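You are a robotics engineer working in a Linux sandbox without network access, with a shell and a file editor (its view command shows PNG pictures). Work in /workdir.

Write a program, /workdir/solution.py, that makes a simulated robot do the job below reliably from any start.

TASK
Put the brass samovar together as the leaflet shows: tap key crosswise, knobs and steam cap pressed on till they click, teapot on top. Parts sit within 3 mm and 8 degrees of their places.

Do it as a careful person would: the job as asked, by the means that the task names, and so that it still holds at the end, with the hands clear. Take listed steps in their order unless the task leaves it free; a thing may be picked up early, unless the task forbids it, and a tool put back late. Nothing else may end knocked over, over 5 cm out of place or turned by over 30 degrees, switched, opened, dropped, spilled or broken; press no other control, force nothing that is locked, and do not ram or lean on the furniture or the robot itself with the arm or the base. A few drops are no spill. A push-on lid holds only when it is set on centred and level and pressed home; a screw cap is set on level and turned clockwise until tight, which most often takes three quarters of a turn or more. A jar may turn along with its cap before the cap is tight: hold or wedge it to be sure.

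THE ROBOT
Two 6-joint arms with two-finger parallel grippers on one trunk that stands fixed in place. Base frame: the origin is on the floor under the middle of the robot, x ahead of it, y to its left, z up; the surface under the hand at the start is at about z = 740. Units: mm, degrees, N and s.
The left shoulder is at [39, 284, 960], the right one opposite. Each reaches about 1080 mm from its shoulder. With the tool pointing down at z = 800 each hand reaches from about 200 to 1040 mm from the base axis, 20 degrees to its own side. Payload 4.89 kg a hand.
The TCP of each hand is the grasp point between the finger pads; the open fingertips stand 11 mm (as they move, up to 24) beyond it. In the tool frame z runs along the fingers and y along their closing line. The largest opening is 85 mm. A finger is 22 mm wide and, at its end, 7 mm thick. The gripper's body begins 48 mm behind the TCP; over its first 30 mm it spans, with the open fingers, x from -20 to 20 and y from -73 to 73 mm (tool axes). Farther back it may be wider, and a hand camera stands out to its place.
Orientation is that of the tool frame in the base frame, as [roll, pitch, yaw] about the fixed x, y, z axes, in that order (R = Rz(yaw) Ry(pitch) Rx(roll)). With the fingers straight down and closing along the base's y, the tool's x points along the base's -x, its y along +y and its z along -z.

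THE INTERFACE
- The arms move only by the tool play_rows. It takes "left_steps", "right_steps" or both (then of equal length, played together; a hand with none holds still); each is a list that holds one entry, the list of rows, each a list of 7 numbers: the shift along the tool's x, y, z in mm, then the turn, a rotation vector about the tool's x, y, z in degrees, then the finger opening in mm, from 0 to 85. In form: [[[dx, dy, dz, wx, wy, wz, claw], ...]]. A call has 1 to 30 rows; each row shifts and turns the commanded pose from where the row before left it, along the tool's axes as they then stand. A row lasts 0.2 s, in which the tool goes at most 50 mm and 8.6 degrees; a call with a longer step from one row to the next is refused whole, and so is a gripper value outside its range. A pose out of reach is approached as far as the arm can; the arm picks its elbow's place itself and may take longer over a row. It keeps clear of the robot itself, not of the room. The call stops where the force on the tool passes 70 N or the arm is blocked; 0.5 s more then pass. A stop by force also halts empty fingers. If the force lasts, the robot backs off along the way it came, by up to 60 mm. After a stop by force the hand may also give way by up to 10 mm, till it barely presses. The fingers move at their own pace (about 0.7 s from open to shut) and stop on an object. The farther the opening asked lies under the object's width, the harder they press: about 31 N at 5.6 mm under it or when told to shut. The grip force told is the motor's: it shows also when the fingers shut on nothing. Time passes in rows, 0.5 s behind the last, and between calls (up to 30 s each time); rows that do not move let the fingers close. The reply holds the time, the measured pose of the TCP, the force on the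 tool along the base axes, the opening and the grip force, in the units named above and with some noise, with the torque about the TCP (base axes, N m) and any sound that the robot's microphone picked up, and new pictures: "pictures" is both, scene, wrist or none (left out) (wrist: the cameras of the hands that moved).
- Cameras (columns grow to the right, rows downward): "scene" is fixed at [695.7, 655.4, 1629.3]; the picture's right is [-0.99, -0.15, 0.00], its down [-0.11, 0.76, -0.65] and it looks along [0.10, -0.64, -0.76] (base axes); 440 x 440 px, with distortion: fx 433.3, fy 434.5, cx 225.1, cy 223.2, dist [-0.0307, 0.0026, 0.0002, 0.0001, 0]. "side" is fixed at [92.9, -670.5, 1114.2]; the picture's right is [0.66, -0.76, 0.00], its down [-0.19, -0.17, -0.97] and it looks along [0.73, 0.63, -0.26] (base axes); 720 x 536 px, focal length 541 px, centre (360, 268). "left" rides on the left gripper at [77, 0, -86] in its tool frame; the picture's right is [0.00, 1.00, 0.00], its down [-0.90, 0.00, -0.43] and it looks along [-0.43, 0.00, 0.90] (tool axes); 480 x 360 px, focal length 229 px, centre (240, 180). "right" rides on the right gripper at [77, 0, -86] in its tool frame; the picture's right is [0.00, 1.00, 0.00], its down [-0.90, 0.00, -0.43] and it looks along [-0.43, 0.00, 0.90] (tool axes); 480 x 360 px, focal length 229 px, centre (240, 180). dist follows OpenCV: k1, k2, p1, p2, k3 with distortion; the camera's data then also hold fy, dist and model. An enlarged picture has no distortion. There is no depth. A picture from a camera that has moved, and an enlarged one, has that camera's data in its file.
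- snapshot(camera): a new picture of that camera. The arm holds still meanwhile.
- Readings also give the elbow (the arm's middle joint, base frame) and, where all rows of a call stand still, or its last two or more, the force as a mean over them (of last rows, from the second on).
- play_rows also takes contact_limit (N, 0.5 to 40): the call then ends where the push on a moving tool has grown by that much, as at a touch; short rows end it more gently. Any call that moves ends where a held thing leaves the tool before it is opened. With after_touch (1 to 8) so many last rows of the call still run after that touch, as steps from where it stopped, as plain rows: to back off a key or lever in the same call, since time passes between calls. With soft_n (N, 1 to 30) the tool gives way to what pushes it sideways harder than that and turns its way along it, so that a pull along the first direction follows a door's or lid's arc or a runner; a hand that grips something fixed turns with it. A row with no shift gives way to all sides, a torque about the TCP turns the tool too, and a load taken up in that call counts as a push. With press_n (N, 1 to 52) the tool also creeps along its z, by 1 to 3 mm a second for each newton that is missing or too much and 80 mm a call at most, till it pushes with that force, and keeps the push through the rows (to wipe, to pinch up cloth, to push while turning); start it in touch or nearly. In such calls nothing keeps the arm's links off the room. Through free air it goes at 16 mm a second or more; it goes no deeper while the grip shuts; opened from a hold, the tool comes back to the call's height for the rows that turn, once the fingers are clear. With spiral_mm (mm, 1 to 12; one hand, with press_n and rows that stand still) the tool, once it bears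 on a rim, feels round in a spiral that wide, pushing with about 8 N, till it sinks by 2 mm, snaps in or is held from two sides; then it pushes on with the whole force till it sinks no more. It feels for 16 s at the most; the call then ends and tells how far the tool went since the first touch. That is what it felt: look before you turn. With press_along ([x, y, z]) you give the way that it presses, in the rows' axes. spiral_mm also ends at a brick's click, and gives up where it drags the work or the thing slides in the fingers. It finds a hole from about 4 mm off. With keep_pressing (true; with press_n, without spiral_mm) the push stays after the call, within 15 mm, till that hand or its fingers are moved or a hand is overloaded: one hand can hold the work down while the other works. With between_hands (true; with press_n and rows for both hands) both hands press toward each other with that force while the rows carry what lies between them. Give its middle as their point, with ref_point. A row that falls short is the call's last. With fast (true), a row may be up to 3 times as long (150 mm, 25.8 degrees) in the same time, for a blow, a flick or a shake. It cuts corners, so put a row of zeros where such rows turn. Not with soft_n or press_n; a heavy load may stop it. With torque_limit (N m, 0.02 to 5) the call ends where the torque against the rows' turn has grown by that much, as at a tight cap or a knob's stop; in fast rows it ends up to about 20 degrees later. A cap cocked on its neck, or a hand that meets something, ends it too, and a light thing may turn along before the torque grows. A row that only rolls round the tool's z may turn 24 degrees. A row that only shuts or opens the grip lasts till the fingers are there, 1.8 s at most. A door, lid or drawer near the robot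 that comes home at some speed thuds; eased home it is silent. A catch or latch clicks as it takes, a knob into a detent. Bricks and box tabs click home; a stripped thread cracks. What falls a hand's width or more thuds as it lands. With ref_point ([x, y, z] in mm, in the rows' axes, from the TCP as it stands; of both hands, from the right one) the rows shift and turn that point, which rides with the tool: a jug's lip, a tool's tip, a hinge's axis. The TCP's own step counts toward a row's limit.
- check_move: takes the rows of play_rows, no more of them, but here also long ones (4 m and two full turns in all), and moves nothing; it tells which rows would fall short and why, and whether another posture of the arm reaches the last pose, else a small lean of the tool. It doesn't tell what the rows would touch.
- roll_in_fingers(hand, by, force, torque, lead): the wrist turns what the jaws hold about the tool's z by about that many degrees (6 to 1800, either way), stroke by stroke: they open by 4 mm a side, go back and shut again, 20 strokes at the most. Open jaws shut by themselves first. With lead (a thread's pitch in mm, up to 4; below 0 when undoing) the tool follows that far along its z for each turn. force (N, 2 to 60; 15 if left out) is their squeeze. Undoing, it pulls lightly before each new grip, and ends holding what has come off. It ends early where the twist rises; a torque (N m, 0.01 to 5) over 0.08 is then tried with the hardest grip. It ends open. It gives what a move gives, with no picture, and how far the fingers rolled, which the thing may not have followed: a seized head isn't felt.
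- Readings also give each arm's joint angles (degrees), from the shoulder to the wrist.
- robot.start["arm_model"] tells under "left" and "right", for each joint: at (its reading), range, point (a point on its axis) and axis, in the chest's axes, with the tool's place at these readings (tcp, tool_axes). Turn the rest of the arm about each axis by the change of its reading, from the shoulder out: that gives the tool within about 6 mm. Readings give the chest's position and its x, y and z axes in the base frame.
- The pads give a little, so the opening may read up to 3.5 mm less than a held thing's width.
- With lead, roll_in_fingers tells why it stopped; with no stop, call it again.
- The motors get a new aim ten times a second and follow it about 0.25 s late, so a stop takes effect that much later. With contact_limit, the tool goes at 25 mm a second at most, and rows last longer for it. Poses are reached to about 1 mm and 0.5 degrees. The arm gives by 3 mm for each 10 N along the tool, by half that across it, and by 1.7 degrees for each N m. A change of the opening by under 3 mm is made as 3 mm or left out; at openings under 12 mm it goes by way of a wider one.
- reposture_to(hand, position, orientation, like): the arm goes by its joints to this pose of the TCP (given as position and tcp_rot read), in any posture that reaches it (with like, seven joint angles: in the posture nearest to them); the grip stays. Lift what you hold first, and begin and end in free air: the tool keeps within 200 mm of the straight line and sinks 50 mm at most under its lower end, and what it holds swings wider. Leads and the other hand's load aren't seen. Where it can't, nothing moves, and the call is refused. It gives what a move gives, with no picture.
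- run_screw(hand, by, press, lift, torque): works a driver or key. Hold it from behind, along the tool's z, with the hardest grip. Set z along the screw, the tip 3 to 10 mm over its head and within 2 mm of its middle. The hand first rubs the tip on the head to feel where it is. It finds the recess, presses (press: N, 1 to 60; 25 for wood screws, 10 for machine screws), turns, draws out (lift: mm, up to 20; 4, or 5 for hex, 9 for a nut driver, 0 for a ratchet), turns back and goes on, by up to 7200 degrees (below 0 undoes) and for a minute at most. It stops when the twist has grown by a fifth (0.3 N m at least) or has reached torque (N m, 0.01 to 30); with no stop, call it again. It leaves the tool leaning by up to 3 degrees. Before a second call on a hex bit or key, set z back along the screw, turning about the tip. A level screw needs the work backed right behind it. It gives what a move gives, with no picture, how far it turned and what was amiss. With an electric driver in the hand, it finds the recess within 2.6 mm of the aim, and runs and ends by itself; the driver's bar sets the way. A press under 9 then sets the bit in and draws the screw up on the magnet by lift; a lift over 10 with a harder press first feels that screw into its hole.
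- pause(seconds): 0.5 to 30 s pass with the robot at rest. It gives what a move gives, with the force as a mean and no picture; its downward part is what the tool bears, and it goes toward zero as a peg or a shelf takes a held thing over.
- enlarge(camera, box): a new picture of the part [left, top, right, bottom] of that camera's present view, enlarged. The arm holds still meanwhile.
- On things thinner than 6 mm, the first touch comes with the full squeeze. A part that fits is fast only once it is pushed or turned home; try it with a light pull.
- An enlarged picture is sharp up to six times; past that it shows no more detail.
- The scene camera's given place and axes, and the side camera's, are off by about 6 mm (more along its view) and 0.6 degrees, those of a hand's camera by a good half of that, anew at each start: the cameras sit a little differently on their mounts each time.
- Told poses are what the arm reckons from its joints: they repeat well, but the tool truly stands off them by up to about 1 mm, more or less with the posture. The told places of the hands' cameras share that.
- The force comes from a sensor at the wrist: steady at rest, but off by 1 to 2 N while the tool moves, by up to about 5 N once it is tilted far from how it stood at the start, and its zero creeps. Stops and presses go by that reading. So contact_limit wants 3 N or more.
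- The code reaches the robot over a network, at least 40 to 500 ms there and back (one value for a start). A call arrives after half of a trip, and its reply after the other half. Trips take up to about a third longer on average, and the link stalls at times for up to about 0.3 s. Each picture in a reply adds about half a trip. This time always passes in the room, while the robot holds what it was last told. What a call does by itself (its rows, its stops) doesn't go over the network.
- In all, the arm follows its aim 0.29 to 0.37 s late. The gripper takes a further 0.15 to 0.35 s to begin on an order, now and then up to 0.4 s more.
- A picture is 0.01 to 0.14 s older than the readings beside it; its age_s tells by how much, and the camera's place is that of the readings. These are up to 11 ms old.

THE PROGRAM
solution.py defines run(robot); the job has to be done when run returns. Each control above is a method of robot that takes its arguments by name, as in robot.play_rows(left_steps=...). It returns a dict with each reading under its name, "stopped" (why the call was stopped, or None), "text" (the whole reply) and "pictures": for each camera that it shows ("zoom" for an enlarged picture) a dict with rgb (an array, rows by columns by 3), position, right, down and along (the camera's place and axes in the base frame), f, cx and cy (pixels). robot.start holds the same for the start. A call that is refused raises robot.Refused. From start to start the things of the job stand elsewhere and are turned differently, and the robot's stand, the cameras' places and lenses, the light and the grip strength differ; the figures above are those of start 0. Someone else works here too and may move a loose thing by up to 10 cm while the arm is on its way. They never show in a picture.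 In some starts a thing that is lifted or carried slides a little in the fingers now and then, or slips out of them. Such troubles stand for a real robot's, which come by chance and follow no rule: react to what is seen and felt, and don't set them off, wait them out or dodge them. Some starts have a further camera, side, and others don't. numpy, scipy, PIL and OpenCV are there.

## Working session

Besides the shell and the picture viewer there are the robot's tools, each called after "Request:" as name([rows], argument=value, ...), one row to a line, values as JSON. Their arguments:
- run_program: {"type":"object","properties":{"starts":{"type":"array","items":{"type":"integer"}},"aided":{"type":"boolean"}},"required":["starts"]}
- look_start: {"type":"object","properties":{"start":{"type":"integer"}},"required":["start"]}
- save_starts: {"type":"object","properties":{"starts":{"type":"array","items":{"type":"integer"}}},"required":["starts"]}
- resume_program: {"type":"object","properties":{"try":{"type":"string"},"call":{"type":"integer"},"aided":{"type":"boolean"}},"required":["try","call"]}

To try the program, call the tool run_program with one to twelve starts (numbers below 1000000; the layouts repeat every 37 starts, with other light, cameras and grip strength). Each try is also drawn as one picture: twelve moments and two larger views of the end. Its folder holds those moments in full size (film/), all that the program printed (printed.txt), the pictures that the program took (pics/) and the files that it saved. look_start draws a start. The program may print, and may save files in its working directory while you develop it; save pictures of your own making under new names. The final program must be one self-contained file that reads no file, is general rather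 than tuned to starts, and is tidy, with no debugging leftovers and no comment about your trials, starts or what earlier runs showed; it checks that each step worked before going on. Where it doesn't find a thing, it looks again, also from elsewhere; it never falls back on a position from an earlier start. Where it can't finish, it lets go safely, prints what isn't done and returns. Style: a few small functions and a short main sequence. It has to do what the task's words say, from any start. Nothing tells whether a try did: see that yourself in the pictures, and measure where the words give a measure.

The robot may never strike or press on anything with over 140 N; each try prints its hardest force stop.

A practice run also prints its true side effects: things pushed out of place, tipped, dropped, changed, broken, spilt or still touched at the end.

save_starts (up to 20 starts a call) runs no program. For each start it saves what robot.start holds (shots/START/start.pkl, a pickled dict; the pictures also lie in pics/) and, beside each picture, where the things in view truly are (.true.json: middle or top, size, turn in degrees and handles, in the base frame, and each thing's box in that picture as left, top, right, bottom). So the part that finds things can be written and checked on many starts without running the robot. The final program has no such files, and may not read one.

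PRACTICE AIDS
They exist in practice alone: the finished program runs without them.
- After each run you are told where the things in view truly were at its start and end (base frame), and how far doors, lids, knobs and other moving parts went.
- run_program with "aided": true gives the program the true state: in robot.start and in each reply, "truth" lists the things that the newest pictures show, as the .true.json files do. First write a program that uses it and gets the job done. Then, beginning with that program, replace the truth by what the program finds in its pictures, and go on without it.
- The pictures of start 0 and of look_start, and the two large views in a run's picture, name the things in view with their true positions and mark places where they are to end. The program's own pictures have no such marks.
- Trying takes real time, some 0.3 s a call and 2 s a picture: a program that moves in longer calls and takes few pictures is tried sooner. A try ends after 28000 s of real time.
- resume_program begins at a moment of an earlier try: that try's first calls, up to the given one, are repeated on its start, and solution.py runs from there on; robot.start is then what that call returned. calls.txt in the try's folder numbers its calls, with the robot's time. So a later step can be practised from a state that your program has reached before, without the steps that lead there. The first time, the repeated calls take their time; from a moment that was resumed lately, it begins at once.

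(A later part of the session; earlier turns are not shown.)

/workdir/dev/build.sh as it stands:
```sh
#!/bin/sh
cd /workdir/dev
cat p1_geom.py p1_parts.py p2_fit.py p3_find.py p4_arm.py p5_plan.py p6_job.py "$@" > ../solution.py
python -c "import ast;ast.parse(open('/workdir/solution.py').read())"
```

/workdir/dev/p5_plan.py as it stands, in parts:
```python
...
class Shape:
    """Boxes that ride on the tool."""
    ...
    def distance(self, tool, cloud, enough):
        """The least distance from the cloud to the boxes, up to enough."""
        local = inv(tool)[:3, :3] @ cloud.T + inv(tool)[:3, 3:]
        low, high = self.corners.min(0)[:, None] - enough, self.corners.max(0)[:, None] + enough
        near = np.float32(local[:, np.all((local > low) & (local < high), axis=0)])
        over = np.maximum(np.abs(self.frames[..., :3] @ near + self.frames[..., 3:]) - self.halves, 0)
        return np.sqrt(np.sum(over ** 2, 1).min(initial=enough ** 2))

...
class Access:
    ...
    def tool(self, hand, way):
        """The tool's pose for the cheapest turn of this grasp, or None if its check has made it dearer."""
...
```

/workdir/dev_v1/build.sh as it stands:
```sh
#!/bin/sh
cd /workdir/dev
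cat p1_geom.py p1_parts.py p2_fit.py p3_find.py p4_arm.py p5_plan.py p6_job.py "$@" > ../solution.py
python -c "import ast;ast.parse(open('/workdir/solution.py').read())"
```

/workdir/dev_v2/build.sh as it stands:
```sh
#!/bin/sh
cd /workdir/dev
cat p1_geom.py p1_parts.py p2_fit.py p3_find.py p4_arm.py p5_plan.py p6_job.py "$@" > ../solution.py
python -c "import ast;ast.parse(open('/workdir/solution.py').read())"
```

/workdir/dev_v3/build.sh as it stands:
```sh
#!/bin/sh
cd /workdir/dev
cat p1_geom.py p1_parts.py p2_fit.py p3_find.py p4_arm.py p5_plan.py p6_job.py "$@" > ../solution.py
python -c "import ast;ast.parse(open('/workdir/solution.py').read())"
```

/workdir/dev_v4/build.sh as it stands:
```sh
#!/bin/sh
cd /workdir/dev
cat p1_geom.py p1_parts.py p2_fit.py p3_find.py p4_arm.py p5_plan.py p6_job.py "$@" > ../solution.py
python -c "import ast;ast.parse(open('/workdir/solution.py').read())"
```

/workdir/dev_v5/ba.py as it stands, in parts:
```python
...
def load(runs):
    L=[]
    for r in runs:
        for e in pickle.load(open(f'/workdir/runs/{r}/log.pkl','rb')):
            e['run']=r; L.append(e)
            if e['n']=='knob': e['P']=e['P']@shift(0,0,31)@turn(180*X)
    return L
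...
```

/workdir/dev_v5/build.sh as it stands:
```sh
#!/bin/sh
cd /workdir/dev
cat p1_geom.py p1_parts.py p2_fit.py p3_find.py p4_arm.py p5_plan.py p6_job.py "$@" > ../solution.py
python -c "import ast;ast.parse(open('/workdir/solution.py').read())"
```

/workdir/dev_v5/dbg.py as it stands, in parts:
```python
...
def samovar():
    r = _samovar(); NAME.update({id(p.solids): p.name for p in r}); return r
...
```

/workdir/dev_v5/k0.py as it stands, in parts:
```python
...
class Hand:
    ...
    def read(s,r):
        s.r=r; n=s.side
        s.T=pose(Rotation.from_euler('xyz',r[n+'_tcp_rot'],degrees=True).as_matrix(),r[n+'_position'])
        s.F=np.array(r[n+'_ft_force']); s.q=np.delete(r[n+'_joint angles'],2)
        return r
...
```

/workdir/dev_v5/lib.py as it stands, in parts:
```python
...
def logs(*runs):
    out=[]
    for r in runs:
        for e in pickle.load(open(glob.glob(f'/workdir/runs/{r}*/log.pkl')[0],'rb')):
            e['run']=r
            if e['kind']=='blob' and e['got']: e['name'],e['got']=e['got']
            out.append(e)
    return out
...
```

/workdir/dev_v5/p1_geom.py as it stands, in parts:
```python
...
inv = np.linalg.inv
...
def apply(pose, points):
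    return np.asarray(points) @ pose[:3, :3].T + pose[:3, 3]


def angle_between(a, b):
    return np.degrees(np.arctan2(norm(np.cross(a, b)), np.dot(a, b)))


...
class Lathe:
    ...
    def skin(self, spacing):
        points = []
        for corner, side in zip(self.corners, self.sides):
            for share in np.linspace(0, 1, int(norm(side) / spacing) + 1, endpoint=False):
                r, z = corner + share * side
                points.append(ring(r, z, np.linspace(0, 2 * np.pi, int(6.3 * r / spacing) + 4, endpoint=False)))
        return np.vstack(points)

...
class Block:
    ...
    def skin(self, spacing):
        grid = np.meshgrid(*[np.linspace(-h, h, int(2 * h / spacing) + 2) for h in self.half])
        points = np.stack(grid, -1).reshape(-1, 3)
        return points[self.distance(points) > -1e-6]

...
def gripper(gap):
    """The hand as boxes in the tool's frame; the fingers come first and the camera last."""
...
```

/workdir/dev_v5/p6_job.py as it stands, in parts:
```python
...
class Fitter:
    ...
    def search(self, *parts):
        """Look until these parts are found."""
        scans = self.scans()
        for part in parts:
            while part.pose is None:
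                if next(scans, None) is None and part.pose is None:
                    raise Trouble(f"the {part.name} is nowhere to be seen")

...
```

View /tmp/m.png

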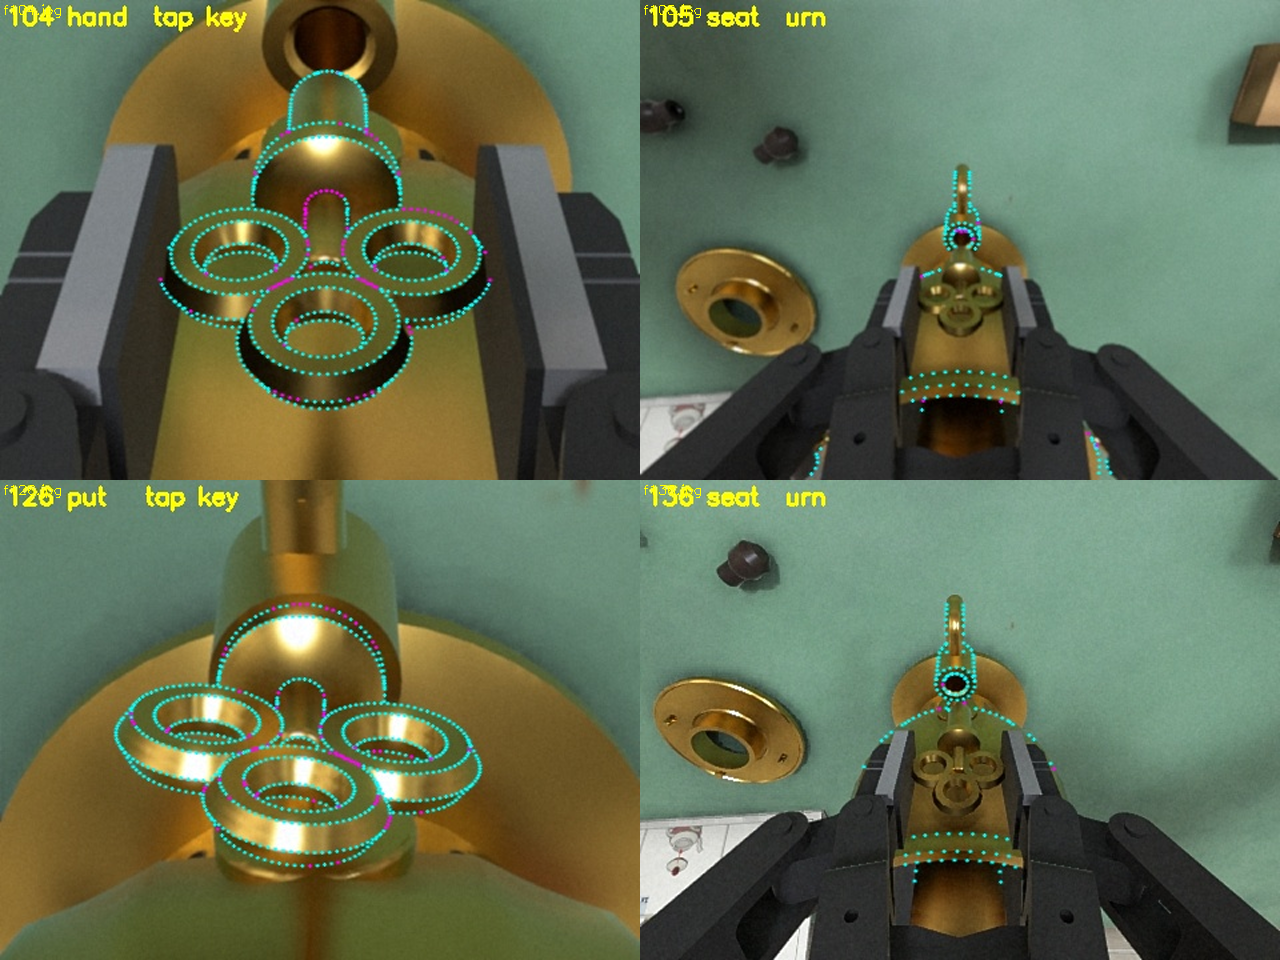

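```bash
cd /workdir/dev; cat > /tmp/c.py <<'E'
from lib import *
import re
P={p.name:p for p in samovar()}
rows=[]
for d in sorted(glob.glob('/workdir/runs/03[34]_*')+glob.glob('/workdir/runs/02[678]_*')):
    run=d.split('/')[-1]
    try: L=logs(run)
    except Exception: continue
    txt=open(d+'/dbg.txt').read()
    for i,e in enumerate(L):
        if e['kind']=='hand ' and e['name']=='tap key' and L[i+1]['kind']=='seat ':
            urn=L[i+1]['got']; held=inv(e['view']['tool'])@e['got']; tool=urn@P['tap key'].seat@inv(held)
            c=apply(urn,skin(P['urn'].solids,1.))
            ds=[Shape([b]).distance(tool,c,30) for b in gripper(35)]
            m=re.search(r'#%d     lower z ([\d.]+) to go \[([^]]*)\] F \[([^]]*)\]'%(L[i+1]['n']+2),txt)
            rows.append((min(ds[2:]),'%s n%d box %d d %.1f camside %.2f tilt %.0f togo %s'%(run,e['n'],2+np.argmin(ds[2:]),min(ds[2:]),tool[0,0],angle_between(tool[:3,2],-Z),m and m[2])))
for r in sorted(rows)[:30]: print(r[1])
print(len(rows))
E
PYTHONPATH=.:$PYTHONPATH OMP_NUM_THREADS=1 python /tmp/c.py
```

```text
034_start191 n105 box 8 d 6.9 camside -1.00 tilt 0 togo  1.  -1.2 -8.1
027_start80 n139 box 5 d 6.9 camside -1.00 tilt 1 togo -0.4 -1.5 -9. 
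026_start49 n82 box 4 d 7.0 camside -1.00 tilt 0 togo -0.2 -0.6 -7.3
026_start47 n103 box 5 d 7.1 camside -1.00 tilt 1 togo  1.2 -0.1 -8.5
034_start189 n72 box 5 d 7.3 camside -1.00 tilt 0 togo -0.4 -0.9 -8.5
034_start193 n88 box 5 d 7.4 camside -1.00 tilt 1 togo -0.1  0.3 -8.3
026_start50 n106 box 4 d 7.4 camside -1.00 tilt 0 togo  0.  -0.8 -6.7
034_start192 n86 box 4 d 7.5 camside -1.00 tilt 1 togo  0.8 -0.2 -8.2
034_start196 n87 box 4 d 7.8 camside -1.00 tilt 0 togo  0.5  0.4 -8.1
034_start197 n82 box 4 d 7.8 camside -1.00 tilt 0 togo -0.3 -0.9 -7.2
034_start194 n93 box 4 d 7.9 camside -1.00 tilt 0 togo  0.1  0.5 -8.7
026_start51 n99 box 5 d 7.9 camside -1.00 tilt 0 togo  0.6 -0.6 -7.1
034_start195 n104 box 5 d 8.0 camside -1.00 tilt 0 togo   1.   -0.6 -26.9
034_start188 n87 box 8 d 8.0 camside -1.00 tilt 0 togo  0.8 -0.2 -7.9
026_start48 n108 box 5 d 8.0 camside -1.00 tilt 1 togo -0.5 -0.8 -7.6
026_start4 n88 box 4 d 8.3 camside -1.00 tilt 0 togo None
026_start45 n88 box 4 d 8.3 camside -1.00 tilt 0 togo -0.2  0.9 -7.3
026_start40 n85 box 4 d 8.6 camside -1.00 tilt 0 togo  0.5 -1.1 -8.7
028_start87 n143 box 4 d 9.1 camside -1.00 tilt 1 togo -0.6  0.1 -8.1
027_start81 n109 box 2 d 9.7 camside -0.36 tilt 69 togo  0.   0.7 -7.2
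033_start159 n169 box 2 d 10.6 camside 0.34 tilt 70 togo  0.   0.5 -7.9
033_start167 n160 box 3 d 10.7 camside -0.35 tilt 69 togo  0.1 -0.  -6.4
033_start187 n148 box 3 d 11.6 camside -0.86 tilt 30 togo -0.6 -0.7 -7.5
027_start75 n180 box 2 d 11.9 camside -0.50 tilt 60 togo  0.4 -1.2 -6.6
028_start82 n122 box 3 d 11.9 camside -0.50 tilt 60 togo  1.1  0.6 -6.1
033_start165 n162 box 3 d 12.1 camside -0.50 tilt 60 togo -0.5 -0.6 -8.5
033_start186 n213 box 3 d 12.1 camside -0.50 tilt 60 togo  1.8 -0.3 -7.7
028_start85 n118 box 3 d 12.2 camside -0.50 tilt 60 togo  0.3  0.6 -6.3
028_start92 n129 box 2 d 12.4 camside -0.50 tilt 60 togo  0.1  0.4 -6.1
028_start86 n132 box 3 d 12.4 camside -0.49 tilt 61 togo  0.7 -0.  -7.1
41
```

View /workdir/start0/pics/000_scene.png

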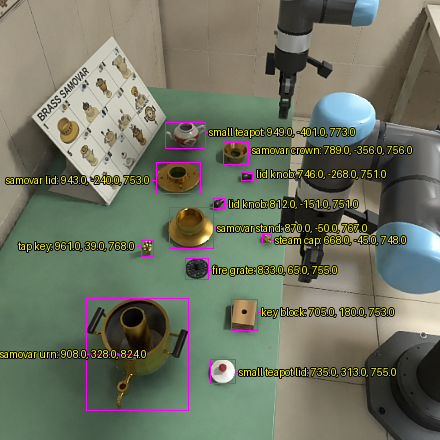

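```bash
cd /workdir; ls start0 start0/pics; python - <<'E'
import json
d=json.load(open('shots/0/pics/'+[f for f in __import__('os').listdir('shots/0/pics') if f.endswith('scene.true.json')][0]))
print(d.keys())
for k,v in d.items():
    if k!='things': print(k,v)
for t in d['things'][:4]: print(t)
E
```

```text
start0:
pics

start0/pics:
000_left.json
000_left.png
000_right.json
000_right.png
000_scene.json
000_scene.png
000_side.json
000_side.png
dict_keys(['time_s', 'things'])
time_s 0.0
{'name': 'fire grate', 'centre': [833.0, 65.0, 755.0], 'size': [58.0, 58.0, 30.0], 'yaw': 27.0, 'tilt': 0, 'foot_top_z': [740.0, 770.0], 'box': [185, 258, 208, 279]}
{'name': 'samovar urn', 'centre': [908.0, 328.0, 824.0], 'size': [191.0, 190.0, 168.0], 'yaw': 173.0, 'tilt': 0, 'foot_top_z': [740.0, 908.0], 'box': [86, 298, 188, 410]}
{'name': 'tap key', 'centre': [961.0, 39.0, 768.0], 'size': [35.0, 17.0, 56.0], 'yaw': 58.0, 'tilt': 0, 'foot_top_z': [740.0, 795.0], 'box': [141, 240, 153, 256]}
{'name': 'samovar lid', 'centre': [943.0, -240.0, 753.0], 'size': [128.0, 125.0, 27.0], 'yaw': 20.0, 'tilt': 0, 'foot_top_z': [740.0, 767.0], 'box': [156, 162, 200, 193]}
```

```bash
cd /workdir/dev; cat > /tmp/d.py <<'E'
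from lib import *
import re
TR={188:[(820,100),(791,100,-90),(819,99),(821,99),(820,99),(820,99)],
189:[(820,100),(792,100,-90),(821,99),(820,99),(819,100),(819,100)],
190:[(870,-50),(843,-50,-91),(872,-50),(872,-50),(873,-49),(871,-49)],
191:[(820,0),(792,0,-90),(821,1),(821,1),(821,-1),(821,0)],
192:[(820,0),(792,-1,-90),(821,-1),(820,-1),(820,-1),(820,-1)],
193:[(820,50),(792,49,-90),(820,49),(820,49),(820,48),(819,48)],
194:[(820,0),(791,0,-90),(820,1),(820,1),(821,2),(820,2)],
195:[(820,0),(791,-1,-88),(820,0),(820,0),(822,0),(821,0)],
196:[(820,50),(791,51,-90),(820,52),(820,52),(820,53),(820,53)],
197:[(870,0),(841,-1,-90),(871,0),(871,0),(871,0),(871,0)]}
for s,t in TR.items():
    L=logs('034_start%d'%s); st=np.array(t[0]); u=np.array(t[1][:2])+28.6*np.array([np.cos(np.radians(t[1][2]+90)),np.sin(np.radians(t[1][2]+90))])
    T=dict(zip(['stand','urn','lid','crown','teapot','teapot lid'],[st,u,*map(np.array,t[2:])]))
    print(s)
    for name,base in [('urn','stand'),('lid','urn'),('crown','urn'),('teapot','crown'),('teapot lid','teapot')]:
        k=[i for i,e in enumerate(L) if e['kind']=='put  ' and e['name']==name][-1]
        j=[i for i in range(k) if L[i]['kind']=='seat ' and L[i]['name']==base][-1]
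        print('  %-10s base seen-true'%name,L[j]['got'][:2,3]-T[base],' part seen-true',L[k]['got'][:2,3]-T[name],' rel seen',(L[k]['got']-L[j]['got'])[:2,3],'rel true',T[name]-T[base],'abs',T[name]-st)
E
PYTHONPATH=.:$PYTHONPATH OMP_NUM_THREADS=1 python /tmp/d.py | sed 's/  */ /g'
```

```text
188
 urn base seen-true [-0.26 -0.77] part seen-true [-0.06 -0.41] rel seen [-0.2 0.36] rel true [-0.4 0. ] abs [-0.4 0. ]
 lid base seen-true [-0.07 -0.82] part seen-true [-0.43 -0.06] rel seen [-0.96 -0.24] rel true [-0.6 -1. ] abs [-1 -1]
 crown base seen-true [ 0.6 -0.99] part seen-true [-1.02 -0.12] rel seen [-0.22 -0.13] rel true [ 1.4 -1. ] abs [ 1 -1]Traceback (most recent call last):
  File "/tmp/d.py", line 19, in <module>
    j=[i for i in range(k) if L[i]['kind']=='seat ' and L[i]['name']==base][-1]
      ~~~~~~~~~~~~~~~~~~~~~~~~~~~~~~~~~~~~~~~~~~~~~~~~~~~~~~~~~~~~~~~~~~~~~^^^^
IndexError: list index out of range
```

```bash
cd /workdir/dev; python - <<'E'
s=open('/tmp/d.py').read()
s=s.replace("j=[i for i in range(k) if L[i]['kind']=='seat ' and L[i]['name']==base][-1]","j=[i for i in range(k) if L[i]['kind'] in ('seat ','put  ') and L[i]['name']==base][-1]")
s=s.replace("'  %-10s base seen-true'%name","'  %-10s %s base err'%(name,L[j]['kind'])").replace("' part seen-true'","' part err'")
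s=s.replace("from lib import *","from lib import *\nnp.set_printoptions(precision=1)")
open('/tmp/d.py','w').write(s)
E
PYTHONPATH=.:$PYTHONPATH OMP_NUM_THREADS=1 python /tmp/d.py | sed 's/  */ /g'; grep -h "seat  crown" ../runs/034*/dbg.txt | cut -c1-120
```

```text
188
 urn seat base err [-0.3 -0.8] part err [-0.1 -0.4] rel seen [-0.2 0.4] rel true [-0.4 0. ] abs [-0.4 0. ]
 lid seat base err [-0.1 -0.8] part err [-0.4 -0.1] rel seen [-1. -0.2] rel true [-0.6 -1. ] abs [-1 -1]
 crown seat base err [ 0.6 -1. ] part err [-1. -0.1] rel seen [-0.2 -0.1] rel true [ 1.4 -1. ] abs [ 1 -1]
 teapot put base err [-1. -0.1] part err [-0. 0.2] rel seen [-0. 0.3] rel true [-1 0] abs [ 0 -1]
 teapot lid seat base err [ 0.2 -0.9] part err [ 0.2 -0.7] rel seen [-0. 0.3] rel true [0 0] abs [ 0 -1]
189
 urn seat base err [-0. -0.5] part err [-0.6 0.7] rel seen [0.1 1.2] rel true [0.6 0. ] abs [0.6 0. ]
 lid seat base err [-1.2 -0. ] part err [-0.6 -0.1] rel seen [ 1. -1.1] rel true [ 0.4 -1. ] abs [ 1 -1]
 crown seat base err [-0.3 -0.1] part err [-0.3 0.2] rel seen [-0.7 -0.6] rel true [-0.6 -1. ] abs [ 0 -1]
 teapot put base err [-0.3 0.2] part err [ 0.2 -1.4] rel seen [-0.4 -0.6] rel true [-1 1] abs [-1 0]
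 teapot lid seat base err [ 0.1 -1. ] part err [ 0.1 -0.1] rel seen [0. 0.9] rel true [0 0] abs [-1 0]
190
 urn seat base err [ 0.5 -0.3] part err [-0.5 0.3] rel seen [0.6 0.1] rel true [ 1.6 -0.5] abs [ 1.6 -0.5]
 lid seat base err [-0.3 0.1] part err [-0.4 -1.1] rel seen [ 0.4 -0.7] rel true [0.4 0.5] abs [2 0]
 crown seat base err [-0. 0.1] part err [ 0.2 -0.8] rel seen [ 0.6 -0.3] rel true [0.4 0.5] abs [2 0]
 teapot seat base err [ 0.1 -0.9] part err [-0.8 -1.3] rel seen [0.1 0.5] rel true [1 1] abs [3 1]
 teapot lid seat base err [-0.6 -0.7] part err [ 0.7 -0.2] rel seen [-0.7 0.6] rel true [-2 0] abs [1 1]
191
 urn seat base err [ 1. -0.2] part err [0.8 0.5] rel seen [0.4 0.7] rel true [0.6 0. ] abs [0.6 0. ]
 lid seat base err [-0.2 0.3] part err [-0.7 -0.1] rel seen [-0.1 0.5] rel true [0.4 1. ] abs [1 1]
 crown seat base err [0.2 0.2] part err [ 0.1 -0.4] rel seen [0.2 0.4] rel true [0.4 1. ] abs [1 1]
 teapot seat base err [ 0.6 -1.4] part err [ 0.1 -0.1] rel seen [-0.5 -0.7] rel true [ 0 -2] abs [ 1 -1]
 teapot lid seat base err [0.9 0.1] part err [ 0.4 -0.2] rel seen [-0.5 0.7] rel true [0 1] abs [1 0]
192
 urn seat base err [ 0.2 -0.7] part err [ 0. -0.9] rel seen [ 0.4 -1.2] rel true [ 0.6 -1. ] abs [ 0.6 -1. ]
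 lid seat base err [-0.1 0.5] part err [-1.3 0.2] rel seen [-0.8 -0.3] rel true [0.4 0. ] abs [ 1 -1]
 crown seat base err [-0. 0.4] part err [0. 0.4] rel seen [-0.6 -0. ] rel true [-0.6 0. ] abs [ 0 -1]
 teapot seat base err [-0.1 0.2] part err [-0.3 -0.5] rel seen [-0.3 -0.6] rel true [0 0] abs [ 0 -1]
 teapot lid seat base err [ 0.2 -0.6] part err [ 0.2 -0.4] rel seen [0. 0.3] rel true [0 0] abs [ 0 -1]
193
 urn seat base err [-0. -0.5] part err [-1. 0.6] rel seen [-0.3 0.2] rel true [ 0.6 -1. ] abs [ 0.6 -1. ]
 lid seat base err [-0.4 0.4] part err [-0. 0.2] rel seen [-0.2 -0.2] rel true [-0.6 0. ] abs [ 0 -1]
 crown seat base err [-0.7 0.1] part err [-0.2 -0.2] rel seen [-0.1 -0.3] rel true [-0.6 0. ] abs [ 0 -1]
 teapot put base err [-0.2 -0.2] part err [-0.5 -0.4] rel seen [-0.3 -1.2] rel true [ 0 -1] abs [ 0 -2]
 teapot lid seat base err [-0.1 0.2] part err [0.2 0.4] rel seen [-0.7 0.2] rel true [-1 0] abs [-1 -2]
194
 urn seat base err [-0.1 -0.2] part err [-0.3 -0.5] rel seen [-0.6 -0.2] rel true [-0.4 0. ] abs [-0.4 0. ]
 lid seat base err [-0.5 0.3] part err [-0.9 -0.5] rel seen [0. 0.2] rel true [0.4 1. ] abs [0 1]
 crown seat base err [-0.6 0.5] part err [-0.6 -0.1] rel seen [0.4 0.4] rel true [0.4 1. ] abs [0 1]
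 teapot seat base err [-0.3 -0.1] part err [-0.5 -0.9] rel seen [0.8 0.2] rel true [1 1] abs [1 2]
 teapot lid seat base err [-0.2 -1.1] part err [ 0.2 -1. ] rel seen [-0.7 0. ] rel true [-1 0] abs [0 2]
195
 urn seat base err [-1.3 -1.1] part err [-0.7 -0.8] rel seen [0.1 0.3] rel true [-0.4 -0. ] abs [-0.4 -0. ]
 lid seat base err [0.7 0.4] part err [0.1 0. ] rel seen [-0.2 -0.4] rel true [0.4 0. ] abs [0 0]
 crown seat base err [0.6 0. ] part err [ 0.1 -0.1] rel seen [-0. -0.1] rel true [0.4 0. ] abs [0 0]
 teapot seat base err [0.6 0.1] part err [-0.3 -0.9] rel seen [ 1.2 -1. ] rel true [2 0] abs [2 0]
 teapot lid seat base err [-0.4 -0.8] part err [-0.2 -0.5] rel seen [-0.8 0.3] rel true [-1 0] abs [1 0]
196
 urn seat base err [-0.2 0.2] part err [-0.2 0.7] rel seen [-0.4 1.5] rel true [-0.4 1. ] abs [-0.4 1. ]
 lid seat base err [ 0.5 -0.5] part err [ 0.3 -0.7] rel seen [0.2 0.8] rel true [0.4 1. ] abs [0 2]
 crown seat base err [0.3 0.4] part err [ 0.1 -0.1] rel seen [0.2 0.5] rel true [0.4 1. ] abs [0 2]
 teapot seat base err [ 0.4 -1.1] part err [-0. -2.1] rel seen [-0.4 -0.1] rel true [0 1] abs [0 3]
 teapot lid seat base err [ 0.2 -0.1] part err [0. 0.6] rel seen [-0.1 0.7] rel true [0 0] abs [0 3]
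197
 urn seat base err [-0.2 -0.4] part err [-0.2 0.5] rel seen [-0.5 -0. ] rel true [-0.4 -1. ] abs [-0.4 -1. ]
 lid seat base err [ 1.2 -0.9] part err [ 0.5 -1.5] rel seen [0.7 0.4] rel true [1.4 1. ] abs [1 0]
 crown seat base err [ 1.2 -1. ] part err [-0. -1.7] rel seen [0.1 0.3] rel true [1.4 1. ] abs [1 0]
 teapot seat base err [ 0.1 -1.3] part err [-0.2 -1.5] rel seen [-0.3 -0.2] rel true [0 0] abs [1 0]
 teapot lid seat base err [-0.5 -0. ] part err [-0. -0.] rel seen [ 0.5 -0. ] rel true [0 0] abs [1 0]
  594 #218   look seat  crown out of sight
  603 #236   look seat  crown out of sight
  696 #239   look seat  crown sup 0.61 0.61 0.61 d [-0.  -0.1  0.4] [-0.  0. -0.] at [872.1 -50.9 934.9] 
  644 #261   look seat  crown sup 0.64 d [ 0.5 -1.   0. ] [0. 0. 0.] at [821.6  -0.4 934.7] 
  616 #221   look seat  crown sup 0.56 0.56 0.56 d [-0.1 -0.2  0.1] [ 0. -0. -0.] at [819.9  -0.8 934.8] 
  619 #238   look seat  crown out of sight
  754 #312   look seat  crown sup 0.56 0.56 0.56 d [0.3 0.  0.2] [-0.  0. -0.] at [819.7   0.9 934.8] 
  631 #253   look seat  crown sup 0.51 0.51 0.51 d [0.4 0.2 0.3] [ 0.  0. -0.] at [820.6   0.1 934.8] 
  552 #226   look seat  crown sup 0.64 0.64 0.64 d [ 0.3 -1.   1.1] [ 0.  0. -0.] at [820.4  50.9 935.7] 
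  583 #228   look seat  crown sup 0.57 0.57 0.57 d [0.1 0.4 0.6] [-0.  0. -0.] at [871.1  -1.3 935.2] 
```

```bash
cd /workdir/dev; ./build.sh; awk 'length>125{print FILENAME":"FNR": "length}' p*.py; python -m pyflakes ../solution.py 2>&1 | head; python - <<'E'
import ast,re,collections
src=open('/workdir/solution.py').read(); t=ast.parse(src)
names=[n.name for n in ast.walk(t) if isinstance(n,(ast.FunctionDef,ast.ClassDef))]
names+=[x.id for n in t.body if isinstance(n,ast.Assign) for tg in n.targets for x in ast.walk(tg) if isinstance(x,ast.Name)]
names+=[a.asname or a.name for n in t.body if isinstance(n,(ast.Import,ast.ImportFrom)) for a in n.names]
names+=list({n.attr for n in ast.walk(t) if isinstance(n,ast.Attribute) and isinstance(n.ctx,ast.Store)})
print([n for n in names if len(re.findall(r'\b'+n+r'\b',src))<2])
stores=collections.Counter(n.attr for n in ast.walk(t) if isinstance(n,ast.Attribute) and isinstance(n.ctx,ast.Store))
loads=collections.Counter(n.attr for n in ast.walk(t) if isinstance(n,ast.Attribute) and isinstance(n.ctx,ast.Load))
print([a for a in stores if not loads[a]])
print(sorted([(n.end_lineno-n.lineno+1,n.name) for n in ast.walk(t) if isinstance(n,ast.FunctionDef)])[::-1][:12])
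E
python --version
```

```text
p1_parts.py:84: 139
p1_parts.py:85: 126
p1_parts.py:100: 131
p1_parts.py:109: 128
p1_parts.py:112: 129
p1_parts.py:113: 144
p3_find.py:48: 131
p4_arm.py:54: 129
p4_arm.py:122: 126
p5_plan.py:113: 126
p5_plan.py:154: 131
p5_plan.py:216: 127
p5_plan.py:310: 126
python3.13: No module named pyflakes
['run']
['text']
[(58, 'samovar'), (32, 'routes'), (30, 'identify'), (26, 'plan'), (25, 'put'), (22, 'posture'), (21, 'blob'), (20, 'pick'), (20, 'edges'), (20, '__init__'), (19, 'plan_pull'), (18, 'press_home')]
Python 3.13.15
```

```bash
cd /workdir/dev; awk 'length>120{print FILENAME":"FNR": "$0}' p*.py
```

```text
p1_parts.py:84:                              59.4, 120, 64, 129, 64, 130, 58, 130, 58, 60, 52, 42, 38, 28, 22.4, 24, 22.4, 167, 21, 168, 19.2, 168, 19, 0),
p1_parts.py:85:                        Lathe(0, 28, 5, 28.5, 9.6, 32.5, 9.6, 59.3, 6.2, 59.3, 5.4, 58, 5.4, 40, 0, 40, frame=shift(0, -90.3)),
p1_parts.py:94:     lid = Part("lid", [Lathe(53, 0, 55, 0, 56, 1, 56, 5, 64, 5, 64, 10, 28.4, 10, 28.4, 27.3, 23.8, 27.3, 23.8, 6, 53, 6,
p1_parts.py:100:                   base=lid, seat=shift(x, 0, 10.4), entry=10, clicks=True) for name, x in (("left knob", -48), ("right knob", 48))]
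p1_parts.py:109:     teapot = Part("teapot", [Lathe(0, 0, 21, 0, 22, 4, 29.2, 13.8, 36.9, 24, 39.3, 32, 37.1, 47.2, 30, 55.7, 23.1, 59.8, 24, 66,
p1_parts.py:112:                              *rods(3.6, (-35, 0, 50), (-50, 0, 54), (-57, 0, 52), (-60.4, 0, 43), (-56, 0, 36), (-37, 0, 25.5))],
p1_parts.py:113:                   falls=[(180, 0), (60, 90), (60, -90)] + [(tilt, 90 + s * roll) for tilt, rolls in tumbles for roll in rolls for s in (-1, 1)],
p1_parts.py:116:     teapot_lid = Part("teapot lid", [Lathe(0, 0, 17, 0, 18.7, 1.6, 18.7, 6.5, 25, 6.5, 25, 8.8, 7.7, 16.5, 8, 26.8, 4, 31,
p1_parts.py:118:                       holds=[Hold(18, 27, 16), Hold(7.6, 7.6, 50, leans=ANY_LEAN)], base=teapot, seat=shift(z=59.5), entry=7)
p2_fit.py:101:     step = max((descend(lines, rates, start, spread, (3, 3, 2, 2, 1.5, 1.5)) for start in starts), key=lambda r: r[0])[1]
p3_find.py:31:         self.filled = (off[..., 0] < -0.5 * green[0]) | (np.abs(off[..., 1]) > 0.2) | dark & (off[..., 0] < -0.3 * green[0])
p3_find.py:48:         return cv2.dilate(sum((self.silhouette(part, part.pose) for part in parts), 0 * self.hand.astype(np.uint8)), square(5)) > 0
p3_find.py:99:             matches = sorted((masks.match(part, shift(*place[:2]) @ pose, evidence) for pose in poses), key=lambda m: -m[0])
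p3_find.py:105:                     seen, support = fit(view, part.solids, pose, usual if spread is None else spread, frame, bodies(known))
p4_arm.py:54:     effort = np.maximum(norm(np.diff(places, axis=0), axis=1) / pace, np.degrees((turns[1:] * turns[:-1].inv()).magnitude()) / 7)
p4_arm.py:122:         return self.play([*paced([self.aim, near], pace), *paced([near, pose], 0.9), pose, pose], contact_limit=4) is not None
p4_arm.py:135:         """Push straight down, harder and harder, until something snaps, pushes sideways or gives way to the floor height."""
p4_arm.py:178:         pose, support = max((fit(view, faces, start, MOUNTING, view.camera) for start in starts), key=lambda found: found[1])
p5_plan.py:39:         return np.vstack([self.leaflet, *(apply(part.pose, part.skin if fine else part.coarse) for part in self.known(but))])
p5_plan.py:113: BENDS = [np.zeros(3), *(ring(size, 0, angle) for size in (70, 140, 230) for angle in np.radians([180, 120, 240, 60, 300, 0]))]
p5_plan.py:154:     TOUCHES = (12, 0), (8, 0), (5, 0), (3.5, 0), (6, 5), (6, -5), (3.5, 3.5), (3.5, -3.5), (3.5, 7), (3.5, -7), (2.8, 8), (2.8, -8)
p5_plan.py:216:             extra[:] = [0.6 * (self.margin - room) if room > 2.4 and cdist(posture(side, tool)[2], self.cloud[::25]).min() > 75
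p5_plan.py:284:             return [Access(grasps, shift(*spot[:2]) @ pose, cloud, toll=toll) for spot, toll in zip(spots[:count], tolls)
p5_plan.py:299:     """Tool poses that get the fingers round the part anyhow, each with its opening and the space swept on the way in."""
p5_plan.py:310:         tool = shift(z=max(TABLE + 3 - apply(tool @ shift(z=tip - finger_tip(opening)), shape.corners)[:, 2].min(), 0)) @ tool
p5_plan.py:321:     grasps = [(tool, opening, shape) for tool, opening, shape in loose_grasps(part) if shape.distance(tool, cloud, 4) > 3]
p5_plan.py:331:             if spare.min() > 6 and shape.headroom(way, balls).min() > 2 and cdist(np.vstack(balls), cloud[::5]).min() > 70 \
```

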